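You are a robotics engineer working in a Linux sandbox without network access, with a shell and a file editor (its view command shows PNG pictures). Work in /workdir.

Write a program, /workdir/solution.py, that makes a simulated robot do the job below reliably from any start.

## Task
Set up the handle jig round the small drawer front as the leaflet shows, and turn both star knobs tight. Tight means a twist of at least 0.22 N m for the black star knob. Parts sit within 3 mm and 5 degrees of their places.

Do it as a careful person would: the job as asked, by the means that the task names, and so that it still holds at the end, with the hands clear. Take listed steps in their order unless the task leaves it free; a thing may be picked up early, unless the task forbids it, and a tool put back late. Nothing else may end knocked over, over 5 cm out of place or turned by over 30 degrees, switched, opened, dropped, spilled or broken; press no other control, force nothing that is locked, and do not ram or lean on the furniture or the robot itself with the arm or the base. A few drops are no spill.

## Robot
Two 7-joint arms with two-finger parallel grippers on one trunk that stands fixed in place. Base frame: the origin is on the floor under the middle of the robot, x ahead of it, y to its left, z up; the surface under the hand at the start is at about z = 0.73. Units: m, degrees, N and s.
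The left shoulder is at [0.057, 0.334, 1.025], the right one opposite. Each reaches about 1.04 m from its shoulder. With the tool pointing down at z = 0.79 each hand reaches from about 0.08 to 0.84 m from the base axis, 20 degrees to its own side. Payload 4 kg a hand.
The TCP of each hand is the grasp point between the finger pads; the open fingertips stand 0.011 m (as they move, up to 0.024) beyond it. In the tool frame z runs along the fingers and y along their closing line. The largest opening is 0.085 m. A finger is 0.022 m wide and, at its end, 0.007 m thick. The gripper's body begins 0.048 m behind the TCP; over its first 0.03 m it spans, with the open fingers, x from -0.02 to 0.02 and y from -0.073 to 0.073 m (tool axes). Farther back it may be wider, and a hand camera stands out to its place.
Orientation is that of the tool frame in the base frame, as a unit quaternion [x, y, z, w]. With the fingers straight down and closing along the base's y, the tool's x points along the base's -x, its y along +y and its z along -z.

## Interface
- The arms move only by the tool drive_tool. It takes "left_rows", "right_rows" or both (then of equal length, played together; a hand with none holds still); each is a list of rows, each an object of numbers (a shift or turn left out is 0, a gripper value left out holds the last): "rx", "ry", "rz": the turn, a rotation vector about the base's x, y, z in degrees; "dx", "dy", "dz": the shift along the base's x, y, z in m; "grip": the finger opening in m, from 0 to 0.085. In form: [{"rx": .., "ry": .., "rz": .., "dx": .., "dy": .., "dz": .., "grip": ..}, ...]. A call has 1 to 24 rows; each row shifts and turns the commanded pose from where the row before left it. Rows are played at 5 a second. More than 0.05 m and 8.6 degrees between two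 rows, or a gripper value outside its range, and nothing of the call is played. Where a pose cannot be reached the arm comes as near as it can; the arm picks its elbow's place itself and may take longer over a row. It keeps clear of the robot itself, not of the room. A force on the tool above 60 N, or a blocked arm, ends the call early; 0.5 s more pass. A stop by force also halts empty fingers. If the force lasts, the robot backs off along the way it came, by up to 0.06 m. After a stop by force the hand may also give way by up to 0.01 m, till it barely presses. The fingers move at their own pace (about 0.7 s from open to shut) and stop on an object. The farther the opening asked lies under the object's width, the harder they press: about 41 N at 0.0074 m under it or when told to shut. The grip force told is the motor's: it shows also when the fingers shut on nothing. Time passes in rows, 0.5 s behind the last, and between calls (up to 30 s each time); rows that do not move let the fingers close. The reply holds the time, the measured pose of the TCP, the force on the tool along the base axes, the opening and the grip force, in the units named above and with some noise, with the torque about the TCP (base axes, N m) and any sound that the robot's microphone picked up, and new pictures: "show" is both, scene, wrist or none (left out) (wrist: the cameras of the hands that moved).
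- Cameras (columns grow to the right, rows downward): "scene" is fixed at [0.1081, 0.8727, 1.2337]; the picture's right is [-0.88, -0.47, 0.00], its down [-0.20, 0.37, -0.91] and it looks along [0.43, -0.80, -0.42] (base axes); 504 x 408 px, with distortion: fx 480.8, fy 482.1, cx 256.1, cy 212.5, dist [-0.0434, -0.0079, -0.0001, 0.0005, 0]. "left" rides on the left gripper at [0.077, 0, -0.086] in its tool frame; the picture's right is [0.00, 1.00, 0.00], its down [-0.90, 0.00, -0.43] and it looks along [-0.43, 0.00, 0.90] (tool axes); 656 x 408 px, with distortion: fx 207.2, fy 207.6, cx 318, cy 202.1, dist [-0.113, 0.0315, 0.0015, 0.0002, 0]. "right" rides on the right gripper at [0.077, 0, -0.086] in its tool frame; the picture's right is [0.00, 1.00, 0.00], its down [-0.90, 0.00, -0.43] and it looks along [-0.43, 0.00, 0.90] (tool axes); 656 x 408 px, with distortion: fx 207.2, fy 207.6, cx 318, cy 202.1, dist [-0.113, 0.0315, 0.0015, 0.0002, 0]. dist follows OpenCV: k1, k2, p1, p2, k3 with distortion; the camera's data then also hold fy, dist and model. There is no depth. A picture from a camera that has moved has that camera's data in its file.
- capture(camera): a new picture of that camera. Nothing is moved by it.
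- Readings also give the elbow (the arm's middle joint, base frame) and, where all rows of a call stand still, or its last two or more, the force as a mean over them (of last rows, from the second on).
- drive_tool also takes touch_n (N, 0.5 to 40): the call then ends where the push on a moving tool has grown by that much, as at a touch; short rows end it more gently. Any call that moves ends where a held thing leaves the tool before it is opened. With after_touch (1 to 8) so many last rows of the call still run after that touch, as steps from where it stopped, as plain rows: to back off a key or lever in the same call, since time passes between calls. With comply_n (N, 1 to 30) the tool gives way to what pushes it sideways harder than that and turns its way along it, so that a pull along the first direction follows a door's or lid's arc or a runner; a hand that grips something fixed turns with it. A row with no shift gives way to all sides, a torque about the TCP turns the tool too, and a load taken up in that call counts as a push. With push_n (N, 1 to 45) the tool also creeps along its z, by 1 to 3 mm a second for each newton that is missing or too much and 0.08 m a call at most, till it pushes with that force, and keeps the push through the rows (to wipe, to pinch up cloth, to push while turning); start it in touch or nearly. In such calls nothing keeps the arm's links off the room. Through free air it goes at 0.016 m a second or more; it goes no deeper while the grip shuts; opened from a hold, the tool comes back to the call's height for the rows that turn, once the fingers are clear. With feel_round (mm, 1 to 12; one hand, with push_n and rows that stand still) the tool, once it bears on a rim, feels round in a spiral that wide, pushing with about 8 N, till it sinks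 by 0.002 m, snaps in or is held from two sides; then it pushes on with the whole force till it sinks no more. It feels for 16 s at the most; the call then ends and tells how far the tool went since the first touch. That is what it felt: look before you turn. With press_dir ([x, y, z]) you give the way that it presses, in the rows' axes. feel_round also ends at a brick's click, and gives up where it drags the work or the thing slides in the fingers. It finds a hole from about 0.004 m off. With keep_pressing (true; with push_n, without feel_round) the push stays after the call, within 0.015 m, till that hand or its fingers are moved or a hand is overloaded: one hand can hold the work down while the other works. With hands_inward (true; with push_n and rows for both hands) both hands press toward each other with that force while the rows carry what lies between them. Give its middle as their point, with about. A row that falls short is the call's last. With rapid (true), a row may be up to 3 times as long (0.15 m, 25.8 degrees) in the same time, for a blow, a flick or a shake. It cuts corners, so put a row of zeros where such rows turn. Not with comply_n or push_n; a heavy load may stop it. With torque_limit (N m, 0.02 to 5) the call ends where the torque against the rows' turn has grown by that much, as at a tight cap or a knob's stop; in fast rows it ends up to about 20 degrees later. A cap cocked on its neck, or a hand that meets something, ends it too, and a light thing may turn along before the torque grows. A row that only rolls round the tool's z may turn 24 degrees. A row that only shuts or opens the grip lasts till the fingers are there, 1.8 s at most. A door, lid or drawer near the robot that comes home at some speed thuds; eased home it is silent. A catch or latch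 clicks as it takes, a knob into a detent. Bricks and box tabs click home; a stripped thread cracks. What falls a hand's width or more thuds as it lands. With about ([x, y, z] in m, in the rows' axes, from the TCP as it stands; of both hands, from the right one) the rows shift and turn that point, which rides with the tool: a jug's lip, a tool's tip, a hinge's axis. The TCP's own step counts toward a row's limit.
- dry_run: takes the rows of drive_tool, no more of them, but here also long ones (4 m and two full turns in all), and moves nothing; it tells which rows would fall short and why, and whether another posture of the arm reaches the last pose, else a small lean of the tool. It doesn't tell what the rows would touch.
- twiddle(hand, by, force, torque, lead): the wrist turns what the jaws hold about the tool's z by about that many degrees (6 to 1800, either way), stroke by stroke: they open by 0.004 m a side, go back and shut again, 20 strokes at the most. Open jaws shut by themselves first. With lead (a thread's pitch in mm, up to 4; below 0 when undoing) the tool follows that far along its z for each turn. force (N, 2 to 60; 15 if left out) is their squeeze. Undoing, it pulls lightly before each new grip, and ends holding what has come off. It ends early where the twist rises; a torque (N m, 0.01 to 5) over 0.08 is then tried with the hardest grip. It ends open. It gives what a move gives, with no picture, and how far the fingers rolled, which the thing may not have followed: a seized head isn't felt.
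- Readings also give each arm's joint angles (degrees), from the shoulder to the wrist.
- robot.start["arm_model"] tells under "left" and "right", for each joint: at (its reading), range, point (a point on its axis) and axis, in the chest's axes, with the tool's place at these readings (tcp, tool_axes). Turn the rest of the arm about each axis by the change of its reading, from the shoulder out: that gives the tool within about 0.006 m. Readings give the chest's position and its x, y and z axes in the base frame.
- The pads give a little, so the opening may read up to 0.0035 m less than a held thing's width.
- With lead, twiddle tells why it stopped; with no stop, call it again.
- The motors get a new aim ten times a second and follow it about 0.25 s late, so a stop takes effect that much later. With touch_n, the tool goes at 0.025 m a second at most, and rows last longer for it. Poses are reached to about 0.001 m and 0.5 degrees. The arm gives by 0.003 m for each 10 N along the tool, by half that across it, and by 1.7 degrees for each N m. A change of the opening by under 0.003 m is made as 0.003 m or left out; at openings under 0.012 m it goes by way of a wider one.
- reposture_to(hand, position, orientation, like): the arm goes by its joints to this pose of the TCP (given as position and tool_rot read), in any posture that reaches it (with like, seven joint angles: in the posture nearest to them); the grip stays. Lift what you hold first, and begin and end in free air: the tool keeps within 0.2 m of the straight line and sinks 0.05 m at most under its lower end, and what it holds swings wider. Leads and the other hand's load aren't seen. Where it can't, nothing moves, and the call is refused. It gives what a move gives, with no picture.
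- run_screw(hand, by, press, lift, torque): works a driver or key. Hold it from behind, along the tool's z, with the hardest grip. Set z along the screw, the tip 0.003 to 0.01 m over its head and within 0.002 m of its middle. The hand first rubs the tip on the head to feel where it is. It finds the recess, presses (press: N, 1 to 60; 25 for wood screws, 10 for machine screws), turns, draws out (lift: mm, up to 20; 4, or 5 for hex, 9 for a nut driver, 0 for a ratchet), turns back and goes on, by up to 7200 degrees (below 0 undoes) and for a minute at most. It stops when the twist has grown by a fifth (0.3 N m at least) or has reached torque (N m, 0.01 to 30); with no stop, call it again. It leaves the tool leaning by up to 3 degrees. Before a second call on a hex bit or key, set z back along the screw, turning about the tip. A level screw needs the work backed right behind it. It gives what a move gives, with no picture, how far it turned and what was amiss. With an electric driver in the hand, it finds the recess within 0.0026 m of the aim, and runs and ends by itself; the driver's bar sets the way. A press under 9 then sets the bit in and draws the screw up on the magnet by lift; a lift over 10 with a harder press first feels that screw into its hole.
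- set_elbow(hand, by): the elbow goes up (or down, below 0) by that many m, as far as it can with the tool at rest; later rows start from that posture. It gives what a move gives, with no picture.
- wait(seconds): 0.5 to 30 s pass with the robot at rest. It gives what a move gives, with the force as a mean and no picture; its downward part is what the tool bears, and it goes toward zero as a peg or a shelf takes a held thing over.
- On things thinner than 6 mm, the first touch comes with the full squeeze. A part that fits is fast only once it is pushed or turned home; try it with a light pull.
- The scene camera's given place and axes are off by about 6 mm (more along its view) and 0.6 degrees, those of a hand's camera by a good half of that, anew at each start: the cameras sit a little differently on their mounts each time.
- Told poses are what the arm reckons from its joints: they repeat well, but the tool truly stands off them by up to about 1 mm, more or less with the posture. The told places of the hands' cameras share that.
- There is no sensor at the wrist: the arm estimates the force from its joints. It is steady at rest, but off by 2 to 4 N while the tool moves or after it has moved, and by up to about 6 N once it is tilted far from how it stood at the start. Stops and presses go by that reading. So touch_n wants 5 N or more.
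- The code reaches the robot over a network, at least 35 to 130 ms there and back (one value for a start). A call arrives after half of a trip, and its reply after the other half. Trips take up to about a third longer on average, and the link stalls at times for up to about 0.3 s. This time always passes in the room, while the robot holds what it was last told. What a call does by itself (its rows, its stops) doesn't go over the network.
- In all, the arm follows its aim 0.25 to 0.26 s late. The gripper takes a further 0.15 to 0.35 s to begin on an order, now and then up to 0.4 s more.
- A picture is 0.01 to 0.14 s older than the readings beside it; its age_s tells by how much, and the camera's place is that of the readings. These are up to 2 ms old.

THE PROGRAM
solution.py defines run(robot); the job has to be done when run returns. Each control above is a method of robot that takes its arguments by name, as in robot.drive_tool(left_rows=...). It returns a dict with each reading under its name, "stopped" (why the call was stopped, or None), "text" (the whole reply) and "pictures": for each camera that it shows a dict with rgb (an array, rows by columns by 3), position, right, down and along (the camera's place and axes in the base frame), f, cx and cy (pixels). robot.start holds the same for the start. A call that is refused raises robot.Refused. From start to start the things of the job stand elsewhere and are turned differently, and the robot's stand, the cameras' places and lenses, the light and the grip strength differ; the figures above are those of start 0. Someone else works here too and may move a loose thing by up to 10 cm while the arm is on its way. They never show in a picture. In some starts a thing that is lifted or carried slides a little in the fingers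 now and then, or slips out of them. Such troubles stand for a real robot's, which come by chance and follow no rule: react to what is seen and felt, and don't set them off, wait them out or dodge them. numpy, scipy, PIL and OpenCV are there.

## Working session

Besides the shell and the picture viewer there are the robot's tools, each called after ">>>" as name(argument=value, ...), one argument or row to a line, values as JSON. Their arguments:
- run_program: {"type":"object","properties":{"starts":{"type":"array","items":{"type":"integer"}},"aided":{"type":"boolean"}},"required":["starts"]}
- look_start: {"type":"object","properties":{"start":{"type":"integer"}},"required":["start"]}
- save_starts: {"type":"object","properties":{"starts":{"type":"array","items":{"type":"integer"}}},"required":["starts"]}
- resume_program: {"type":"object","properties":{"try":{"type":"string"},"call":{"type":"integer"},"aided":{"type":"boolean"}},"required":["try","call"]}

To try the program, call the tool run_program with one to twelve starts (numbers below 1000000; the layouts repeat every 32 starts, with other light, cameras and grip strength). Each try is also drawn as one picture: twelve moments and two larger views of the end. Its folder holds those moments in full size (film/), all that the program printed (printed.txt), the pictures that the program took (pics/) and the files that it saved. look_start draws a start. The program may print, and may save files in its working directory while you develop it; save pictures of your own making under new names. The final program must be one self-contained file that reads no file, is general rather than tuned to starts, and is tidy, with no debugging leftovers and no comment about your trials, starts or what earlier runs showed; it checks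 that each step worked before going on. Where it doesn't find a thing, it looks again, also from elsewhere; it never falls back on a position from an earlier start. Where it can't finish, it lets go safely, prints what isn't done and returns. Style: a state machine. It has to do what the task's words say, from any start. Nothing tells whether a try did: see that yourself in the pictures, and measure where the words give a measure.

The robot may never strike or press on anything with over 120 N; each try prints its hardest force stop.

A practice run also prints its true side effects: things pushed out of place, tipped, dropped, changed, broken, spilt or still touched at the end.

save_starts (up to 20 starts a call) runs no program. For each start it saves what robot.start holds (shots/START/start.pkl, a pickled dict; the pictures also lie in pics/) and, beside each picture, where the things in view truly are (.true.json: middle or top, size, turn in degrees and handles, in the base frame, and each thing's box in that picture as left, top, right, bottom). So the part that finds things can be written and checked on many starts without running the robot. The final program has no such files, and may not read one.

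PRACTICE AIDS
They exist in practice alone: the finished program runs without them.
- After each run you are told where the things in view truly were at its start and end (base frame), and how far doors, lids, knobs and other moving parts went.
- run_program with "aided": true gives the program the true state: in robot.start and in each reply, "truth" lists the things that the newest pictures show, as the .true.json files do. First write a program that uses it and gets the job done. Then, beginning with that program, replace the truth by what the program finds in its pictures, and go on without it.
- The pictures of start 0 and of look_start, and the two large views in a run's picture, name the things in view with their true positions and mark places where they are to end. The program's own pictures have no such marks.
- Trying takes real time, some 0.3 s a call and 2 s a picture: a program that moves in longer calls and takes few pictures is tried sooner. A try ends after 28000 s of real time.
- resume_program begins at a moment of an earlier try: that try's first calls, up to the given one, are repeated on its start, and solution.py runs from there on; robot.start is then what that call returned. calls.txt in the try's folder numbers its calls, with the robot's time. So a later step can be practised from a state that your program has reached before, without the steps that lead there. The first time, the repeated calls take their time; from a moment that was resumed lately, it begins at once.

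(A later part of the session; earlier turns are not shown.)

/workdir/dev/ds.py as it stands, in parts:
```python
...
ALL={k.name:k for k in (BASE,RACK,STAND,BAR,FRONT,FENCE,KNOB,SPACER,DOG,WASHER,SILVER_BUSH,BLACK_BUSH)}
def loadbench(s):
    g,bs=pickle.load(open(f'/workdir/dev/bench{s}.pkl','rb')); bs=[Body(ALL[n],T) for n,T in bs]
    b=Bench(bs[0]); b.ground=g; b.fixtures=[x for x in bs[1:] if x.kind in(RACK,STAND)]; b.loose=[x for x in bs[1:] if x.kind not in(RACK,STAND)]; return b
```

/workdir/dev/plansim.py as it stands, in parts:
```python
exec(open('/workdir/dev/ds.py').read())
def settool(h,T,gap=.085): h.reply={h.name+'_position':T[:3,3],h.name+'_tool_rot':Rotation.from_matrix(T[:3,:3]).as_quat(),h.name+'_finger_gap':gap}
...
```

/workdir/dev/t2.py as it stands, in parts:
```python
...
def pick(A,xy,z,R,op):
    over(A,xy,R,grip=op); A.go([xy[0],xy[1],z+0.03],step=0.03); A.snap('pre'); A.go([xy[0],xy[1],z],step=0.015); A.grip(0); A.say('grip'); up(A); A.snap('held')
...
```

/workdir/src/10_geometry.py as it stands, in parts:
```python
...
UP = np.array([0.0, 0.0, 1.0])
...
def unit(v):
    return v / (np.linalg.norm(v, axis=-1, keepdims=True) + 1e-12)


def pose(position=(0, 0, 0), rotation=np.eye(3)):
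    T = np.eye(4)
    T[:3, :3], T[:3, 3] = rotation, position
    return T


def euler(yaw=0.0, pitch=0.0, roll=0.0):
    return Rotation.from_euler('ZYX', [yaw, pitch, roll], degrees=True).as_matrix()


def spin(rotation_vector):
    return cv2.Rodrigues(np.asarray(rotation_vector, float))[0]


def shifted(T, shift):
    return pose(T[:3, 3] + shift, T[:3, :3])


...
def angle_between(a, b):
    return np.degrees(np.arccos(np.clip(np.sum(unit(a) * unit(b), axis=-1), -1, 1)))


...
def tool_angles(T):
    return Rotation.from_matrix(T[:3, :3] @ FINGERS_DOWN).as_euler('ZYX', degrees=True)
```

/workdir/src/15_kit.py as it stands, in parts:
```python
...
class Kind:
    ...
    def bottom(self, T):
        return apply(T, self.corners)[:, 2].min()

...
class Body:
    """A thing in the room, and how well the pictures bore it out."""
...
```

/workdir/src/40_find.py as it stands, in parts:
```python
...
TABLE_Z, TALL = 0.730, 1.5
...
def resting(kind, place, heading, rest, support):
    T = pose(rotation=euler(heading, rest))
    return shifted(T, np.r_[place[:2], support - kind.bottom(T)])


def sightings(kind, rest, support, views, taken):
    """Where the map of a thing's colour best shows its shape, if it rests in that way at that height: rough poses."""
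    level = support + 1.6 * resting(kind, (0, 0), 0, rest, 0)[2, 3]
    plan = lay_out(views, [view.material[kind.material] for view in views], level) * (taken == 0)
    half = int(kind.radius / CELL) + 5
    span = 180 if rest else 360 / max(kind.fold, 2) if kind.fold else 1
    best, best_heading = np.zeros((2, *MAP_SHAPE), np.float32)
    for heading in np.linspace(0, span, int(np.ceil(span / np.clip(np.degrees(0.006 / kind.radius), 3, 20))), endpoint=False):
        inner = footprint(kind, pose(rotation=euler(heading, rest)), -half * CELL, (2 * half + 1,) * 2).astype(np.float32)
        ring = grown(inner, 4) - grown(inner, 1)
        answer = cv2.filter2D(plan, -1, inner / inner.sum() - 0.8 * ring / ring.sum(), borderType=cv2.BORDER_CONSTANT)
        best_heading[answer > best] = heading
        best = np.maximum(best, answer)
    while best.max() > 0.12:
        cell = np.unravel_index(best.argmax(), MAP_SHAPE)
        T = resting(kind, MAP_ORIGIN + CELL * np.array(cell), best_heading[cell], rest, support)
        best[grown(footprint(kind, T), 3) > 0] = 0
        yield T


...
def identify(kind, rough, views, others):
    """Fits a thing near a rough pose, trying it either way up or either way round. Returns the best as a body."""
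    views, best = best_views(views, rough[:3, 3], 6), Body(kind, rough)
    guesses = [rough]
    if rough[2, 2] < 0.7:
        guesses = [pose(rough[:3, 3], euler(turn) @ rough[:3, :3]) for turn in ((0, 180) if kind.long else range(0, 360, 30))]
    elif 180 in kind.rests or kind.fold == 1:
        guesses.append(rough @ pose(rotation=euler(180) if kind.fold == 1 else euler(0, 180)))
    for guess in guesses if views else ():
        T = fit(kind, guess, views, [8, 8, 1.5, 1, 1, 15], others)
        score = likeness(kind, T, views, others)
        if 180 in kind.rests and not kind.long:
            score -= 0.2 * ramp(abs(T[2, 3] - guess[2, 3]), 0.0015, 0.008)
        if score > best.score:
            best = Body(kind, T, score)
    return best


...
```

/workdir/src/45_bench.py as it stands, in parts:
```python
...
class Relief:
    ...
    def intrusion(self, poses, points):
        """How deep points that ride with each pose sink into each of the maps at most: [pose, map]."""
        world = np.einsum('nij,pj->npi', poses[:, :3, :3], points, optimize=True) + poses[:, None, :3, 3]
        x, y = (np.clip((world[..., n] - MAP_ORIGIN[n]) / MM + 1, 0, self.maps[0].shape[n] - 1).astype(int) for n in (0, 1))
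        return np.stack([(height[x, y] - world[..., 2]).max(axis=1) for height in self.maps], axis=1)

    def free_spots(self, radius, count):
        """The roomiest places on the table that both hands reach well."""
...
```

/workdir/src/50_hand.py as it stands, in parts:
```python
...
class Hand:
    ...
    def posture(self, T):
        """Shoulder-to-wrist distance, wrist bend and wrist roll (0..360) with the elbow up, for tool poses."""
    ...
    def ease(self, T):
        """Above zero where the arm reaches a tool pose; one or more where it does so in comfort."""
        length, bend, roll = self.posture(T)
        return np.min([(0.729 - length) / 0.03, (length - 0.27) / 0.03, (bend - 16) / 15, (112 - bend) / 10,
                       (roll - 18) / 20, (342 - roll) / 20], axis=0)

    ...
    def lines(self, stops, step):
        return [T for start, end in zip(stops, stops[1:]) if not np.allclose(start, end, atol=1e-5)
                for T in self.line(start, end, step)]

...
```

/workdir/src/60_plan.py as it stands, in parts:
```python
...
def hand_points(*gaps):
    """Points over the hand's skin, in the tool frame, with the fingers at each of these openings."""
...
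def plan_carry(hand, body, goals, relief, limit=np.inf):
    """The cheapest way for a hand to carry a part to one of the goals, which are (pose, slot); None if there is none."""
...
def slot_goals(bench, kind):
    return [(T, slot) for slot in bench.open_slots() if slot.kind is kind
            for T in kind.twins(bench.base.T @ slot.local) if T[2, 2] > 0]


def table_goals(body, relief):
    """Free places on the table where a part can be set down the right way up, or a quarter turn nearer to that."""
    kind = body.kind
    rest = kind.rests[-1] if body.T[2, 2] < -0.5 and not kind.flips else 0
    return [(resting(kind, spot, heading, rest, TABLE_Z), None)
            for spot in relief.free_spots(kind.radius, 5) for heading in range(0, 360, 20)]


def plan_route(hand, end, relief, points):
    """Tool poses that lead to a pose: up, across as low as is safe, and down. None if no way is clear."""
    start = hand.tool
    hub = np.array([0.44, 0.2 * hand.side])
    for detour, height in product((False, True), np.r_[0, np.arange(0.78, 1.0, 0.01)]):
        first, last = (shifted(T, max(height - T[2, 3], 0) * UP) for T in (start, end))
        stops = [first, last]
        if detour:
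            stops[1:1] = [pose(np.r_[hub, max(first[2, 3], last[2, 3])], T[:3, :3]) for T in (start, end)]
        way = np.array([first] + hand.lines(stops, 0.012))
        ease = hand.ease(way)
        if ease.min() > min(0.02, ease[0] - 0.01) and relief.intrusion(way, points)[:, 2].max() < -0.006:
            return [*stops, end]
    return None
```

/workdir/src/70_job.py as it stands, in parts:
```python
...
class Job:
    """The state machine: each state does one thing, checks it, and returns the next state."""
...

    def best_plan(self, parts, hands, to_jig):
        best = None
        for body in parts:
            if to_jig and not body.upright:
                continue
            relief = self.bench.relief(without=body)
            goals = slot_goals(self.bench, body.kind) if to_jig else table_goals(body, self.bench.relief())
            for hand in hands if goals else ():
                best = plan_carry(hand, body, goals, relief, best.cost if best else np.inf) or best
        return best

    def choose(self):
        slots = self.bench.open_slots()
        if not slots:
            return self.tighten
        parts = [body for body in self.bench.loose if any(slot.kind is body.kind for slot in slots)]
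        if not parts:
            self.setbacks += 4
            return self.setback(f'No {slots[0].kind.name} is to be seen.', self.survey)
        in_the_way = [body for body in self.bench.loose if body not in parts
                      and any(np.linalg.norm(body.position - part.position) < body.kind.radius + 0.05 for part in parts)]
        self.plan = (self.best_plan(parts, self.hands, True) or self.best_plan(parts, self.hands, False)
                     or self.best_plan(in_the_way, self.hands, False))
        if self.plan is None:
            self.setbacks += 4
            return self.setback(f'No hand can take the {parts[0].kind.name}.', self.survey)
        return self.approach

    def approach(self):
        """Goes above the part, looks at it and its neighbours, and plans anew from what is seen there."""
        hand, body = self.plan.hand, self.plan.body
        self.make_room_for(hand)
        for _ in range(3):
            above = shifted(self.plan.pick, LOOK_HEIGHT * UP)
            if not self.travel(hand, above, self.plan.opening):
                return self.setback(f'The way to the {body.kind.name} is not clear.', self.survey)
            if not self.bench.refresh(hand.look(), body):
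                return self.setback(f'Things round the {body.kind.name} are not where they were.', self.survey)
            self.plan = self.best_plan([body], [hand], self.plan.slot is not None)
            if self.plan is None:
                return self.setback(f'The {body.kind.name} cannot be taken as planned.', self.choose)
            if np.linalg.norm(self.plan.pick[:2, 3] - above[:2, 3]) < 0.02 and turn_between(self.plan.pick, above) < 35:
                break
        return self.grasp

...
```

```bash
cd /workdir && python - <<'EOF'
p='/workdir/src/40_find.py'; s=open(p).read()
s=s.replace("def sightings(",'''def settled(kind, T):
    """A pose made level, and put down on the table, where it is near enough to that to be so."""
    axis = T[:3, 2]
    for rest in (*kind.rests, *(180 - rest for rest in kind.rests if kind.flips)):
        upward = euler(0, rest)[2] * (np.sign(T[2, 0]) * -1 if rest % 180 and kind.fold in (2, 4) else 1)
        if rest % 180 and kind.fold in (0, 5):
            upward = np.r_[unit(T[2, :2]) * np.sin(np.radians(rest)), np.cos(np.radians(rest))]
        if angle_between(T[:3, :3] @ upward, UP) < 5:
            T = pose(T[:3, 3], spin(np.cross(T[:3, :3] @ upward, UP)) @ T[:3, :3])
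            gap = TABLE_Z - kind.bottom(T)
            return shifted(T, gap * UP) if abs(gap) < 0.0025 else T
    return T


def sightings(''').replace("    axis = T[:3, 2]\n","")
s=s.replace("""        if score > best.score:
            best = Body(kind, T, score)""","""        if score > best.score:
            best = Body(kind, settled(kind, T), score)""")
open(p,'w').write(s)
p='/workdir/src/60_plan.py'; s=open(p).read()
a=s.index("def table_goals"); b=s.index("def plan_route")
s=s[:a]+'''def table_goals(body, relief, turning):
    """Free places on the table for a part: lying as it does now, or else a quarter turn nearer to the right way up."""
    kind = body.kind
    rest = min(kind.rests, key=lambda rest: abs(rest - angle_between(body.T[:3, 2], UP)))
    rest = 0 if body.upright else rest if not turning else kind.rests[-1] if rest == 180 else 0
    return [(resting(kind, spot, heading, rest, TABLE_Z), None)
            for spot in relief.free_spots(kind.radius, 5) for heading in range(0, 360, 20)]


'''+s[b:]
open(p,'w').write(s)
p='/workdir/src/70_job.py'; s=open(p).read()
s=s.replace('''    def best_plan(self, parts, hands, to_jig):
        best = None
        for body in parts:
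            if to_jig and not body.upright:
                continue
            relief = self.bench.relief(without=body)
            goals = slot_goals(self.bench, body.kind) if to_jig else table_goals(body, self.bench.relief())
            for hand in hands if goals else ():
                best = plan_carry(hand, body, goals, relief, best.cost if best else np.inf) or best
        return best
''','''    def best_plan(self, parts, hands):
        """The easiest carry: into the jig if one will do, else on to the table to be turned or to be taken better."""
        for purpose in ('fit', 'turn', 'shift'):
            best = None
            for body in parts:
                if purpose == 'fit':
                    goals = slot_goals(self.bench, body.kind) if body.upright else []
                else:
                    goals = table_goals(body, self.bench.relief(), purpose == 'turn')
                relief = self.bench.relief(without=body)
                for hand in hands if goals else ():
                    best = plan_carry(hand, body, goals, relief, best.cost if best else np.inf) or best
            if best:
                return best
        return None
''')
s=s.replace('''        self.plan = (self.best_plan(parts, self.hands, True) or self.best_plan(parts, self.hands, False)
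                     or self.best_plan(in_the_way, self.hands, False))
''','''        self.plan = self.best_plan(parts, self.hands) or self.best_plan(in_the_way, self.hands)
''').replace("self.best_plan([body], [hand], self.plan.slot is not None)","self.best_plan([body], [hand])")
open(p,'w').write(s)
p='/workdir/dev/ds.py'; s=open(p).read()
s=s.replace("bs=[Body(ALL[n],T) for n,T in bs]","bs=[Body(ALL[n],settled(ALL[n],T)) for n,T in bs]")
open(p,'w').write(s)
EOF
cat >> dev/plansim.py <<'EOF'
EOF
python - <<'EOF'
exec(open('/workdir/dev/ds.py').read())
def settool(h,T,gap=.085): h.reply={h.name+'_position':T[:3,3],h.name+'_tool_rot':Rotation.from_matrix(T[:3,:3]).as_quat(),h.name+'_finger_gap':gap}
J=Job(Stub); J.bench=b=loadbench(20)
for h in J.hands: settool(h,h.home)
body=[x for x in b.loose if x.kind is DOG and not x.upright][0]
p=J.best_plan([body],J.hands); h=p.hand; print(p.pick[:3,3],tool_angles(p.pick),(p.goal@p.grasp)[:3,3],tool_angles(p.goal@p.grasp),p.cost,p.opening,p.drop)
R=b.relief()
for a,e in ((h.home,shifted(p.pick,.1*UP)),(shifted(p.pick,.1*UP),shifted(p.goal@p.grasp,.1*UP))):
    way=np.array(h.lines([a,e],.05)); print(h.ease(way).round(1)); print(np.array(h.posture(way)).round(2)[:,::2]); print(R.intrusion(way,hand_points(p.opening))[:,2].round(3))
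EOF
```

```text
[0.6391 0.1565 0.7602] [-92.7945 -23.       0.    ] [ 0.3155 -0.1502  0.7602] [-140.   60.    0.] 6.883219949686172 0.036000000000000004 0.0
[3.4 3.4 3.4 3.4 3.4 3.5 3.5 3.6 3.7 3.8 3.8 3.7 3.6 3.5 3.4 3.3 3.3 3.3 3.4 3.5 3.6 3.8 3.7 3.5 3.3 3. ]
[[  0.45   0.46   0.47   0.49   0.51   0.54   0.56   0.58   0.6    0.61   0.61   0.61   0.6 ]
 [ 67.46  66.63  67.17  68.82  71.19  73.87  76.38  78.28  79.1   78.43  75.97  71.57  65.29]
 [ 94.16 112.65 129.94 145.77 160.25 173.65 186.3  198.46 210.3  221.86 233.09 243.88 254.21]]
[-0.261 -0.255 -0.248 -0.242 -0.236 -0.23  -0.223 -0.217 -0.211 -0.204 -0.198 -0.168 -0.162 -0.155 -0.149 -0.143 -0.137 -0.131 -0.124 -0.118 -0.112 -0.106 -0.1   -0.093 -0.087 -0.096]
[2.9 2.9 2.8 2.8 2.8 2.7 2.4 2.2 2.  1.8 1.6 1.5 1.4 1.3 1.3 1.3 1.3]
[[  0.59   0.58   0.57   0.57   0.57   0.59   0.6    0.63   0.65]
 [ 60.    58.24  58.66  61.53  66.62  73.43  81.37  90.    98.95]
 [263.32 272.87 283.52 293.96 302.93 309.75 314.24 316.38 316.09]]
[-0.084 -0.084 -0.042 -0.04  -0.083 -0.082 -0.082 -0.084 -0.093 -0.093 -0.093 -0.093 -0.097 -0.106 -0.107 -0.108 -0.109]
```

```bash
cd /workdir && wc -l src/*.py dev/*.py && cat src/10_geometry.py src/15_kit.py
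```

```text
    59 src/10_geometry.py
   148 src/15_kit.py
   117 src/20_view.py
   168 src/30_fit.py
   181 src/40_find.py
   122 src/45_bench.py
   116 src/50_hand.py
   158 src/60_plan.py
   348 src/70_job.py
    60 dev/ba1.py
    11 dev/cal.py
    36 dev/cam.py
    33 dev/col.py
    53 dev/collect.py
    26 dev/det.py
    50 dev/dims.py
    44 dev/ds.py
    15 dev/gm.py
    53 dev/mot.py
    22 dev/pf.py
    20 dev/plansim.py
    20 dev/rest.py
    11 dev/sheet.py
    14 dev/sv.py
     8 dev/sw.py
    26 dev/t1.py
    44 dev/t2.py
     6 dev/t3.py
     7 dev/truth.py
  1976 total
from functools import cache, cached_property
from itertools import islice, product

import cv2
import numpy as np
from scipy.spatial.transform import Rotation

MM = 0.001
UP = np.array([0.0, 0.0, 1.0])
FINGERS_DOWN = np.diag([-1.0, 1.0, -1.0])


# ---------------------------------------------------------------------------------------------- geometry

def unit(v):
    return v / (np.linalg.norm(v, axis=-1, keepdims=True) + 1e-12)


def pose(position=(0, 0, 0), rotation=np.eye(3)):
    T = np.eye(4)
    T[:3, :3], T[:3, 3] = rotation, position
    return T


def euler(yaw=0.0, pitch=0.0, roll=0.0):
    return Rotation.from_euler('ZYX', [yaw, pitch, roll], degrees=True).as_matrix()


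def spin(rotation_vector):
    return cv2.Rodrigues(np.asarray(rotation_vector, float))[0]


def shifted(T, shift):
    return pose(T[:3, 3] + shift, T[:3, :3])


def apply(T, points):
    return np.asarray(points) @ T[:3, :3].T + T[:3, 3]


def inverse(T):
    return pose(-T[:3, :3].T @ T[:3, 3], T[:3, :3].T)


def angle_between(a, b):
    return np.degrees(np.arccos(np.clip(np.sum(unit(a) * unit(b), axis=-1), -1, 1)))


def turn_between(T, other):
    return np.degrees(Rotation.from_matrix(T[:3, :3].T @ other[:3, :3]).magnitude())


def tool_pose(position, yaw, pitch=0.0, roll=0.0):
    """Fingers down at zero angles; a positive pitch raises the hand's camera."""
    return pose(position, euler(yaw, pitch, roll) @ FINGERS_DOWN)


def tool_angles(T):
    return Rotation.from_matrix(T[:3, :3] @ FINGERS_DOWN).as_euler('ZYX', degrees=True)


# ---------------------------------------------------------------------------------------------- the kit (sizes in mm)

def circle(radius, x=0.0, y=0.0, lobes=0, swell=0.0, corners=32):
    turn = np.arange(corners) * 2 * np.pi / corners
    return (radius + swell * np.cos(lobes * turn))[:, None] * np.c_[-np.sin(turn), np.cos(turn)] + [x, y]


def rectangle(width, length):
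    return np.array([[1, -1], [1, 1], [-1, 1], [-1, -1]]) * [width / 2, length / 2]


class Prism:
    """An outline drawn out along z: its corners, its bounding planes and points along its edges."""

    def __init__(self, outline, bottom, top, bevel=0.0, hole=False):
        outline, bottom, top, bevel = np.asarray(outline) * MM, bottom * MM, top * MM, bevel * MM
        ring = np.c_[outline, np.zeros(len(outline))]
        self.corners = np.vstack([ring + bottom * UP, ring + top * UP])
        sides = np.roll(ring, -1, axis=0) - ring
        outward = unit(np.cross(sides, UP))
        self.planes = np.vstack([outward, UP, -UP])
        self.offsets = (self.corners @ self.planes.T).max(axis=0)
        outward = -outward if hole else outward
        edges = []
        for index, (corner, side, normal) in enumerate(zip(ring, sides, outward)):
            count = int(np.clip(np.linalg.norm(side) / 0.003, 1, 24))
            for share in (np.arange(count) + 0.5) / count:
                for level, face in ((top, UP), (bottom, -UP)):
                    point = corner + share * side + level * UP - 0.3 * bevel * (face + normal)
                    edges.append(np.r_[point, unit(side), face, normal, hole])
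            if not hole:
                for level in np.arange(bottom + 0.002, top - 0.0015, 0.0025):
                    edges.append(np.r_[corner + level * UP, UP, outward[index - 1], normal, hole])
        self.edges = np.array(edges)

    def crossing(self, eye, points):
        """Where the lines from an eye through points enter it, as shares of the way; inf if they miss it."""
        rate = (points - eye) @ self.planes.T
        share = (self.offsets - 0.0002 - self.planes @ eye) / np.where(np.abs(rate) < 1e-12, 1e-12, rate)
        enter = np.where(rate < 0, share, -np.inf).max(axis=1)
        return np.where(enter < np.where(rate >= 0, share, np.inf).min(axis=1), enter, np.inf)


class Kind:
    """A sort of thing. Its frame lies in its middle, z up as it sits in the jig, y along its length.

    rests: the angles about y at which it can lie still; fold: its symmetry about z (0 if round);
    flips: whether it is the same upside down; depth: how far below its top the fingertips take it;
    drop: from how far above its seat it may be let go.
    """

    def __init__(self, name, material, prisms, holes=(), rests=(0,), fold=0, flips=False, depth=0.0, drop=0.0):
        self.name, self.material, self.prisms = name, material, prisms
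        self.rests, self.fold, self.flips, self.depth, self.drop = rests, fold, flips, depth * MM, drop * MM
        self.corners = np.vstack([prism.corners for prism in prisms])
        self.size = np.ptp(self.corners, axis=0)
        self.radius = np.linalg.norm(self.corners, axis=1).max()
        self.long = self.size[1] > 0.1
        self.across = np.eye(3)[0 if self.long else 1]
        self.width = self.size @ self.across
        self.edges = np.vstack([prism.edges for prism in (*prisms, *holes)])
        self.edge_owner = np.concatenate([np.full(len(prism.edges), n) for n, prism in enumerate((*prisms, *holes))])

    def bottom(self, T):
        return apply(T, self.corners)[:, 2].min()

    def twins(self, T):
        """The poses that look the same as this one."""
        if self.fold == 0:
            upward = UP @ T[:3, :3]
            T = T @ pose(rotation=euler(np.degrees(np.arctan2(upward[1], upward[0]))))
        count = self.fold or 24
        return np.array([T @ pose(rotation=euler(360 * n / count, over)) for n in range(count) for over in (0, 180)[:1 + self.flips]])


def bore(radius, half_height, x=0.0, y=0.0):
    return Prism(circle(radius, x, y, corners=16), -half_height, half_height, hole=True)


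def bush(name, material, bore_radius):
    return Kind(name, material, [Prism(circle(10.2), -0.5, 11.5, 0.5), Prism(circle(6.6), -11.5, -0.5, 0.5)],
                [bore(bore_radius, 11.5)], rests=(0, 180, 90), depth=9.5)


DOG_HOLES = [(38.5, -54.5), (38.5, 54.5), (0, -95.5), (0, 95.5)]
FENCE_X, DOWELS, STUDS, BUSH_PITCH = -38.5, (-45, 45), (-125, 125), 32

BASE = Kind('base', 'wood', [Prism(rectangle(144, 300), -12, 12)],
            [bore(8.9, 12, x, y) for x, y in DOG_HOLES] + [bore(5.9, 12, FENCE_X, y) for y in DOWELS]
            + [bore(3.5, 12, x, y) for x in (-56, 56) for y in (-135, 135)], fold=1)
RACK = Kind('rack', 'wood', [Prism(rectangle(110, 260), -12, 12)], fold=2)
STAND = Kind('fence stand', 'wood', [Prism(rectangle(30, 150), -8.5, 8.5)], [bore(5.9, 8.5, 0, y) for y in DOWELS], fold=2)
STUD = Kind('stud', 'silver', [Prism(circle(4), -21.5, 21.5)])
DOG = Kind('brass dog', 'brass', [Prism(circle(10), 1.2, 16.8, 1.2), Prism(circle(7.6), -16.8, 1.2, 1)],
           rests=(0, 180, 83), depth=12.5)
FENCE = Kind('fence', 'beech', [Prism(rectangle(20, 140), -2.5, 15.5)]
             + [Prism(circle(4.7, 0, y, corners=16), -15.5, -2.5, 1) for y in DOWELS], rests=(0, 180, 90), fold=2, depth=13)
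FRONT = Kind('drawer front', 'beech', [Prism(rectangle(56, 170), -9, 9)], rests=(0, 90), fold=2, flips=True, depth=6, drop=8)
SPACER = Kind('spacer block', 'brown', [Prism(rectangle(32, 32), -9.5, 9.5, 1)], [bore(4.7, 9.5)],
              rests=(0, 90), fold=4, flips=True, depth=14)
BAR = Kind('guide bar', 'red', [Prism(rectangle(40, 290), -6, 6, 1)],
           [bore(4.5, 6, 0, y) for y in STUDS] + [bore(7.4, 6, 0, n * BUSH_PITCH) for n in range(-2, 3)], fold=2, depth=10, drop=3)
BLACK_BUSH = bush('black bush', 'black', 4)
SILVER_BUSH = bush('silver bush', 'silver', 2.3)
WASHER = Kind('washer', 'silver', [Prism(circle(12), -2, 2, 0.5)], [bore(4.8, 2)], flips=True, depth=5, drop=6)
KNOB = Kind('star knob', 'black', [Prism(circle(18.5, lobes=5, swell=1.7, corners=40), -3, 10.5, 1.5), Prism(circle(9.3), -10.5, -3)],
            [bore(4.3, 10.5)], rests=(0, 180, 90), fold=5, depth=13)


class Body:
    """A thing in the room, and how well the pictures bore it out."""

    def __init__(self, kind, T, score=0.0):
        self.kind, self.T, self.score = kind, T, score

    @property
    def position(self):
        return self.T[:3, 3]

    @property
    def upright(self):
        return self.T[2, 2] > 0.8 or (self.kind.flips and self.T[2, 2] < -0.8)


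class Slot:
    """A place in the jig: the leaflet's step, the thing's pose in the base's frame, and how far it slides in.

    seen is the pose, also in the base's frame, in which the thing has been seen to sit there.
    """

    def __init__(self, step, kind, place, travel):
        self.step, self.kind, self.local, self.travel = step, kind, pose(np.array(place) * MM), travel * MM
        self.seen = None

    def fits(self, seen):
        """Whether a pose in the base's frame lies within 3 mm and 5 degrees of this place."""
        turned = angle_between(seen[:3, 2], UP) if self.kind.fold in (0, 5) else turn_between(seen, self.local)
        return np.linalg.norm(seen[:3, 3] - self.local[:3, 3]) < 0.003 and turned < 5


def leaflet():
    return ([Slot(2, DOG, (x, y, 10.8), 18) for x, y in DOG_HOLES]
            + [Slot(3, FENCE, (FENCE_X, 0, 14.5), 13), Slot(4, FRONT, (0, 0, 21), 18)]
            + [Slot(5, SPACER, (0, y, 21.5), 43) for y in STUDS] + [Slot(6, BAR, (0, 0, 37), 24)]
            + [Slot(7, SILVER_BUSH if n else BLACK_BUSH, (0, n * BUSH_PITCH, 43.5), 11) for n in (0, -2, 2)]
            + [Slot(8, WASHER, (0, y, 45), 12) for y in STUDS] + [Slot(9, KNOB, (0, y, 64.1), 1.4) for y in STUDS])
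```

```bash
cd /workdir && cat src/20_view.py src/30_fit.py
```

```text
# ---------------------------------------------------------------------------------------------- pictures

def tip_reach(gap):
    """How far the fingertips stand beyond the TCP at an opening."""
    return np.interp(gap, [0.02, 0.03, 0.04, 0.056, 0.066, 0.085], [0.0241, 0.0235, 0.0221, 0.0196, 0.0173, 0.0107])


def finger_sections(gap):
    """One finger from its tip back to the palm, as sections: half width, inner y, outer y, z (tool axes)."""
    inner, tip = gap / 2, tip_reach(gap)
    return np.array([[0.011, inner, inner + 0.008, tip], [0.011, inner, inner + 0.011, tip - 0.006],
                     [0.011, inner, inner + 0.015, tip - 0.036], [0.0195, inner, inner + 0.016, tip - 0.039],
                     [0.0195, inner, inner + 0.032, tip - 0.046], [0.02, 0.0, max(inner + 0.032, 0.062), -0.064],
                     [0.038, 0.0, 0.055 + 0.2 * gap, -0.075]])


def ramp(value, zero, one):
    return np.clip((value - zero) / (one - zero), 0, 1)


def table_colour(rgb):
    """The usual colour of the green table top in a picture."""
    pixels = rgb[:rgb.shape[0] // 2].reshape(-1, 3).astype(float)
    red, green, blue = pixels.T
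    greenish = (green > 1.12 * red) & (green > 0.95 * blue) & (green > 30)
    return np.median(pixels[greenish], axis=0) if greenish.sum() > 3000 else np.full(3, np.nan)


def materials(rgb, table):
    """How much each pixel looks like each material (0..255), judged by its colour beside that of the table."""
    tint = np.log((cv2.GaussianBlur(rgb.astype(np.float32), (0, 0), 0.7) + 3) / (table + 3).astype(np.float32))
    light = tint[..., 1]
    red, blue = tint[..., 0] - light, tint[..., 2] - light

    def near(first, last, spread):
        (r0, b0), (r1, b1) = first, last
        share = np.clip(((red - r0) * (r1 - r0) + (blue - b0) * (b1 - b0)) / ((r1 - r0) ** 2 + (b1 - b0) ** 2), 0, 1)
        return ramp(np.hypot(red - r0 - share * (r1 - r0), blue - b0 - share * (b1 - b0)), 1.5 * spread, 0.5 * spread)

    scores = {
        'table': ramp(red - 0.25 * np.minimum(-blue, 0.2), 0.13, 0.07) * ramp(blue, -0.3, -0.2) * ramp(blue, 0.17, 0.11)
        * ramp(light, -1.5, -1.1),
        'shadow': ramp(light, -0.9, -1.2) * ramp(red, 0.3, 0.2),
        'brass': ramp(-blue - 0.8 * np.maximum(red - 0.45, 0), 0.38, 0.58) * ramp(light, -1.2, -0.8),
        'silver': near((0.17, 0.13), (0.23, 0.19), 0.085) * ramp(light, -0.55, -0.25),
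        'black': near((0.16, 0.13), (0.25, 0.22), 0.12) * ramp(light, -0.15, -0.45),
        'brown': near((0.38, 0.1), (0.72, -0.25), 0.13) * ramp(light, 0.45, 0.2),
        'wood': near((0.3, 0.0), (0.52, -0.26), 0.12) * ramp(light, -0.3, 0.1),
        'red': ramp(red + 1.5 * np.clip(blue, -0.4, 0.15), 0.6, 0.85)}
    scores['beech'] = scores['wood'] * ramp(red - 0.5 * blue, 0.33, 0.45)
    return {name: (255 * score).astype(np.uint8) for name, score in scores.items()}


class View:
    """One picture of a hand's camera, with the corrections known for that camera."""

    def __init__(self, picture, hand, tool, gap):
        self.rgb = np.ascontiguousarray(picture['rgb'], np.uint8)
        self.hand, self.tool, self.gap = hand, tool, gap
        self.told = pose(picture['position'], np.array([picture['right'], picture['down'], picture['along']]).T)
        self.focal = np.array([picture['f'], picture.get('fy', picture['f'])])
        self.centre = np.array([picture['cx'], picture['cy']])
        self.dist = np.array(picture.get('dist', np.zeros(5)), float)
        self.mask_mount = self.mask = None

    @property
    def camera(self):
        return self.told @ self.hand.mount

    @cached_property
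    def material(self):
        return materials(self.rgb, self.hand.table_colour)

    @property
    def clear(self):
        """255 where the picture shows the room, 0 where it shows the hand itself or is too near its rim."""
        if self.mask_mount is not self.hand.mount:
            covered = np.zeros(self.rgb.shape[:2], np.uint8)
            sections = finger_sections(self.gap)
            for side in (-1, 1):
                rims = [[(x, side * y, z) for x in (-half, half) for y in (inner, outer)] for half, inner, outer, z in sections]
                for near, far in zip(rims, rims[1:]):
                    fill_hull(covered, self.project(apply(self.tool, near + far)))
            covered = cv2.dilate(covered, np.ones((3, 3)), iterations=1 if self.hand.calibrated else 14)
            covered[:3], covered[-45:], covered[:, :3], covered[:, -3:] = 1, 1, 1, 1
            self.mask_mount, self.mask = self.hand.mount, np.where(covered, 0, 255).astype(np.uint8)
        return self.mask

    def pixels(self, local):
        """Pixel places of points in the camera's frame; far outside the picture for points it cannot see."""
        depth = np.maximum(local[..., 2], 1e-4)
        x, y = local[..., 0] / depth, local[..., 1] / depth
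        k1, k2, p1, p2, k3 = self.dist.tolist()
        r2 = np.minimum(x * x + y * y, 9.0)
        radial = 1 + r2 * (k1 + r2 * (k2 + r2 * k3))
        u = x * radial + 2 * p1 * x * y + p2 * (r2 + 2 * x * x)
        v = y * radial + p1 * (r2 + 2 * y * y) + 2 * p2 * x * y
        return np.stack([u * float(self.focal[0]) + float(self.centre[0]),
                         v * float(self.focal[1]) + float(self.centre[1])], axis=-1)

    def project(self, points):
        return self.pixels(apply(inverse(self.camera), points))

    def sees(self, points):
        return sample(self.clear, self.project(np.reshape(points, (1, -1, 3))))[0] > 250


def sample(image, pixels):
    """An image's values at a 2-d array of pixel places; zero outside it."""
    return cv2.remap(image, np.clip(pixels, -9, 9999).astype(np.float32), None, cv2.INTER_LINEAR)


def fill_hull(image, points, value=1):
    hull = cv2.convexHull(np.round(np.clip(points, -2000, 3000) * 8).astype(np.int32))
    cv2.fillConvexPoly(image, hull, value, shift=3)


# ---------------------------------------------------------------------------------------------- fitting things to pictures

CONTRAST = np.array([[2.0, 0.0, 0.33], [-2.0, -1.5, 0.34], [0.0, 1.5, 0.33]], np.float32)


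def hidden(eye, points, bodies):
    """Which points lie behind one of these bodies."""
    behind = np.zeros(len(points), bool)
    way = points - eye
    for body in bodies:
        share = np.clip(way @ (body.position - eye) / np.sum(way * way, axis=1), 0, 1)
        if np.any(np.linalg.norm(eye + share[:, None] * way - body.position, axis=1) < body.kind.radius):
            back = inverse(body.T)
            for prism in body.kind.prisms:
                behind |= prism.crossing(apply(back, eye), apply(back, points)) < 0.995
    return behind


def visible_edges(kind, T, view, others):
    """Edge points of a thing that a picture should show: points, outward directions, which are outline, which holes."""
    eye = apply(inverse(T), view.camera[:3, 3])
    point, tangent, first, second, hole = np.split(kind.edges, [3, 6, 9, 12], axis=1)
    hole, sight = hole[:, 0] > 0, unit(eye - point)
    facing_first, facing_second = np.sum(sight * first, axis=1), np.sum(sight * second, axis=1)
    rim, shows_first, shows_second = tangent[:, 2] == 0, facing_first > 0, facing_second > 0
    outline = ~hole & (shows_first != shows_second)
    crease = ~hole & rim & (facing_first > 0.15) & (facing_second > 0.15) & (kind.material not in ('black', 'silver'))
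    if kind.material == 'silver':
        # Bright steel mirrors the table in its sides: only the faces that look upward stand out.
        shows_first, shows_second = shows_first & (first @ T[2, :3] > 0.2), shows_second & (second @ T[2, :3] > 0.2)
        outline = ~hole & (shows_first != shows_second) & (rim | outline)
    chosen = np.flatnonzero(outline | crease | (hole & shows_first & (facing_first > 0.45)))
    seen, outline = np.ones(len(chosen), bool), outline[chosen]
    for number, prism in enumerate(kind.prisms if len(kind.prisms) > 1 else ()):
        share = np.where(kind.edge_owner[chosen] == number, np.inf, prism.crossing(eye, point[chosen]))
        seen &= share > 0.999
        outline &= np.isinf(share)
    world = apply(T, point[chosen])
    if len(chosen):
        seen &= view.sees(world) & ~hidden(view.camera[:3, 3], world, others)
    chosen = chosen[seen]
    outward = unit(np.cross(sight[chosen], tangent[chosen]))
    away = np.where(shows_first[chosen, None], second[chosen], first[chosen])
    outward *= np.sign(np.sum(outward * away, axis=1))[:, None]
    return world[seen], tangent[chosen] @ T[:3, :3].T, outward @ T[:3, :3].T, outline[seen], hole[chosen]


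class Trace:
    """The edges of a thing as found in one picture, searched for within some pixels of where they should be."""

    def __init__(self, kind, T, view, reach, others=()):
        self.view = view
        self.points, tangent, outward, self.outline, hole = visible_edges(kind, T, view, others)
        count, self.worth = len(self.points), np.where(self.outline, 1.0, 0.6)
        self.weight, self.miss, self.slope = np.zeros(count), np.zeros(count), np.zeros((count, 3))
        if count == 0:
            return
        pixel = view.project(self.points)
        motion = (view.project(self.points[:, None] + 1e-5 * np.eye(3)) - pixel[:, None]) / 1e-5
        normal = unit(np.einsum('ni,nij->nj', tangent, motion))[:, ::-1] * [1, -1]
        normal *= np.sign(np.einsum('ni,nij,nj->n', outward, motion, normal))[:, None]
        self.slope = np.einsum('nij,nj->ni', motion, normal)
        offsets = np.arange(-reach - 3, reach + 3.1, 0.5)
        line = pixel[:, None] + offsets[:, None] * normal[:, None]
        beside = 0.7 * normal[:, None, ::-1] * [1, -1]
        colour = sum(sample(view.rgb, line + n * beside).astype(np.float32) for n in (-1, 0, 1)) / 3
        step = (colour[:, 4:] + colour[:, 3:-1] - colour[:, 1:-3] - colour[:, :-4]) / 2
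        steepness = np.linalg.norm(step @ CONTRAST, axis=2)
        steepness = np.where(hole[:, None], np.maximum(-step.mean(axis=2), 0), steepness)
        contrast = (steepness / (colour[:, 2:-2].mean(axis=2) + 25))[:, 4:-4]
        own = sample(view.material[kind.material], line) / 255.0
        inside, outside = (own[:, :-12] + own[:, 2:-10]) / 2, (own[:, 10:-2] + own[:, 12:]) / 2
        quality = ramp(contrast, 0.015, 0.16) ** 0.7 * (0.25 + 0.75 * inside)
        quality *= np.where(self.outline[:, None], 1 - 0.6 * outside, 1) * (sample(view.clear, line)[:, 6:-6] > 250)
        before, here, after = steepness[:, 3:-5], steepness[:, 4:-4], steepness[:, 5:-3]
        quality *= (here >= before) & (here > after)
        merit = quality * (1 + contrast) * np.exp(-0.5 * (offsets[6:-6] / (0.8 * reach)) ** 2)
        best = np.arange(count), merit.argmax(axis=1)
        bend = np.minimum(before[best] - 2 * here[best] + after[best], -1e-6)
        self.miss = offsets[6:-6][best[1]] + 0.25 * np.clip((before[best] - after[best]) / bend, -1, 1)
        self.weight = quality[best] * self.worth

    def jacobian(self, T):
        """How the misses answer to a shift of the thing and a turn about its middle."""
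        return np.c_[self.slope, np.cross(self.points - T[:3, 3], self.slope)]


def robust(weight, miss, reach):
    return weight / (1 + (miss / (0.25 * reach)) ** 2) / (0.3 * reach) ** 2


def fit(kind, T, views, slack, others=(), reaches=(6, 4, 3, 2, 2), axes=np.eye(3)):
    """The pose near T that suits the pictures best. slack: how far it may be off (mm and degrees, along axes)."""
    frame = np.kron(np.eye(2), axes)
    stiffness = frame @ np.diag((np.asarray(slack) * np.repeat([MM, np.pi / 180], 3)) ** -2.0) @ frame.T
    moved = np.zeros(6)
    for reach in reaches:
        traces = [Trace(kind, T, view, reach, others) for view in views]
        jacobian = np.vstack([trace.jacobian(T) for trace in traces])
        miss, weight = (np.concatenate([getattr(trace, name) for trace in traces]) for name in ('miss', 'weight'))
        step = np.zeros(6)
        for _ in range(4):
            weighted = jacobian.T * robust(weight, miss - jacobian @ step, reach)
            step = np.linalg.solve(weighted @ jacobian + stiffness, weighted @ miss - stiffness @ moved)
        moved += step
        T = pose(T[:3, 3] + step[:3], spin(step[3:]) @ T[:3, :3])
    return T


def edge_match(kind, T, views, others=()):
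    """The share of a thing's edges that the pictures bear out."""
    traces = [Trace(kind, T, view, 2, others) for view in views]
    found = sum(np.sum(np.minimum(2 * trace.weight, trace.worth) * np.exp(-0.5 * (trace.miss / 0.8) ** 2)) for trace in traces)
    return found / (sum(trace.worth.sum() for trace in traces) + 10)


def area_match(kind, T, views, others=()):
    """How well a thing's own colour fills its shape in the pictures, and keeps out of the rim round it (-1..1)."""
    inside, outside = [], []
    for view in views:
        shapes = [apply(T, prism.corners) for prism in kind.prisms]
        if kind.material == 'silver':
            shapes = [corners[np.argsort(corners[:, 2])[len(corners) // 2:]] for corners in shapes]
        shapes = [view.project(corners) for corners in shapes]
        low = np.clip(np.vstack(shapes).min(axis=0) - 5, 0, view.rgb.shape[1::-1]).astype(int)
        high = np.clip(np.vstack(shapes).max(axis=0) + 6, 0, view.rgb.shape[1::-1]).astype(int)
        if np.any(high <= low):
            continue
        window = slice(low[1], high[1]), slice(low[0], high[0])
        own, clear = view.material[kind.material][window], view.clear[window].copy()
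        covered = np.zeros_like(clear)
        for shape in shapes:
            fill_hull(covered, shape - low)
        inside.append(own[(covered > 0) & (clear > 0)])
        outside.append(own[(cv2.dilate(covered, np.ones((7, 7))) > covered) & (clear > 0)])
    inside, outside = (np.concatenate([*values, np.zeros(5)]).mean() / 255 for values in (inside, outside))
    return inside - outside


def calibrate(hand, base, views, others=()):
    """Fits the base's pose and the way that a hand's camera sits on its mount. Returns the pose as that hand sees it."""
    stiffness = np.diag(np.r_[0.02, 0.02, 0.0005, 0.001, 0.001, 0.1, np.full(3, 0.005), np.full(3, 0.01)] ** -2.0)
    moved = np.zeros(12)
    for reach in (10, 8, 6, 4, 3, 2, 2, 2):
        traces = [Trace(BASE, base, view, reach, others) for view in views]
        step = np.zeros(12)
        wobbles = [np.zeros(3) for _ in traces]
        for _ in range(4):
            matrix, vector, parts = stiffness.copy(), -stiffness @ moved, []
            for trace, wobble in zip(traces, wobbles):
                camera = trace.view.camera
                turned = np.c_[trace.slope, np.cross(trace.points - camera[:3, 3], trace.slope)]
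                jacobian = np.c_[trace.jacobian(base), -turned @ np.kron(np.eye(2), camera[:3, :3])]
                weight = robust(trace.weight, trace.miss - jacobian @ step - trace.slope @ wobble, reach)
                # The arm stands a little off its told pose, differently in each posture.
                absorb = np.linalg.solve(trace.slope.T * weight @ trace.slope + np.eye(3) / 0.0003 ** 2, trace.slope.T * weight)
                weighted = jacobian.T * weight - jacobian.T * weight @ trace.slope @ absorb
                matrix, vector = matrix + weighted @ jacobian, vector + weighted @ trace.miss
                parts.append((absorb, trace.miss, jacobian))
            step = np.linalg.solve(matrix, vector)
            wobbles = [absorb @ (miss - jacobian @ step) for absorb, miss, jacobian in parts]
        moved += step
        base = pose(base[:3, 3] + step[:3], spin(step[3:6]) @ base[:3, :3])
        hand.mount = hand.mount @ pose(step[6:9], spin(step[9:]))
    hand.calibrated = True
    return base
```

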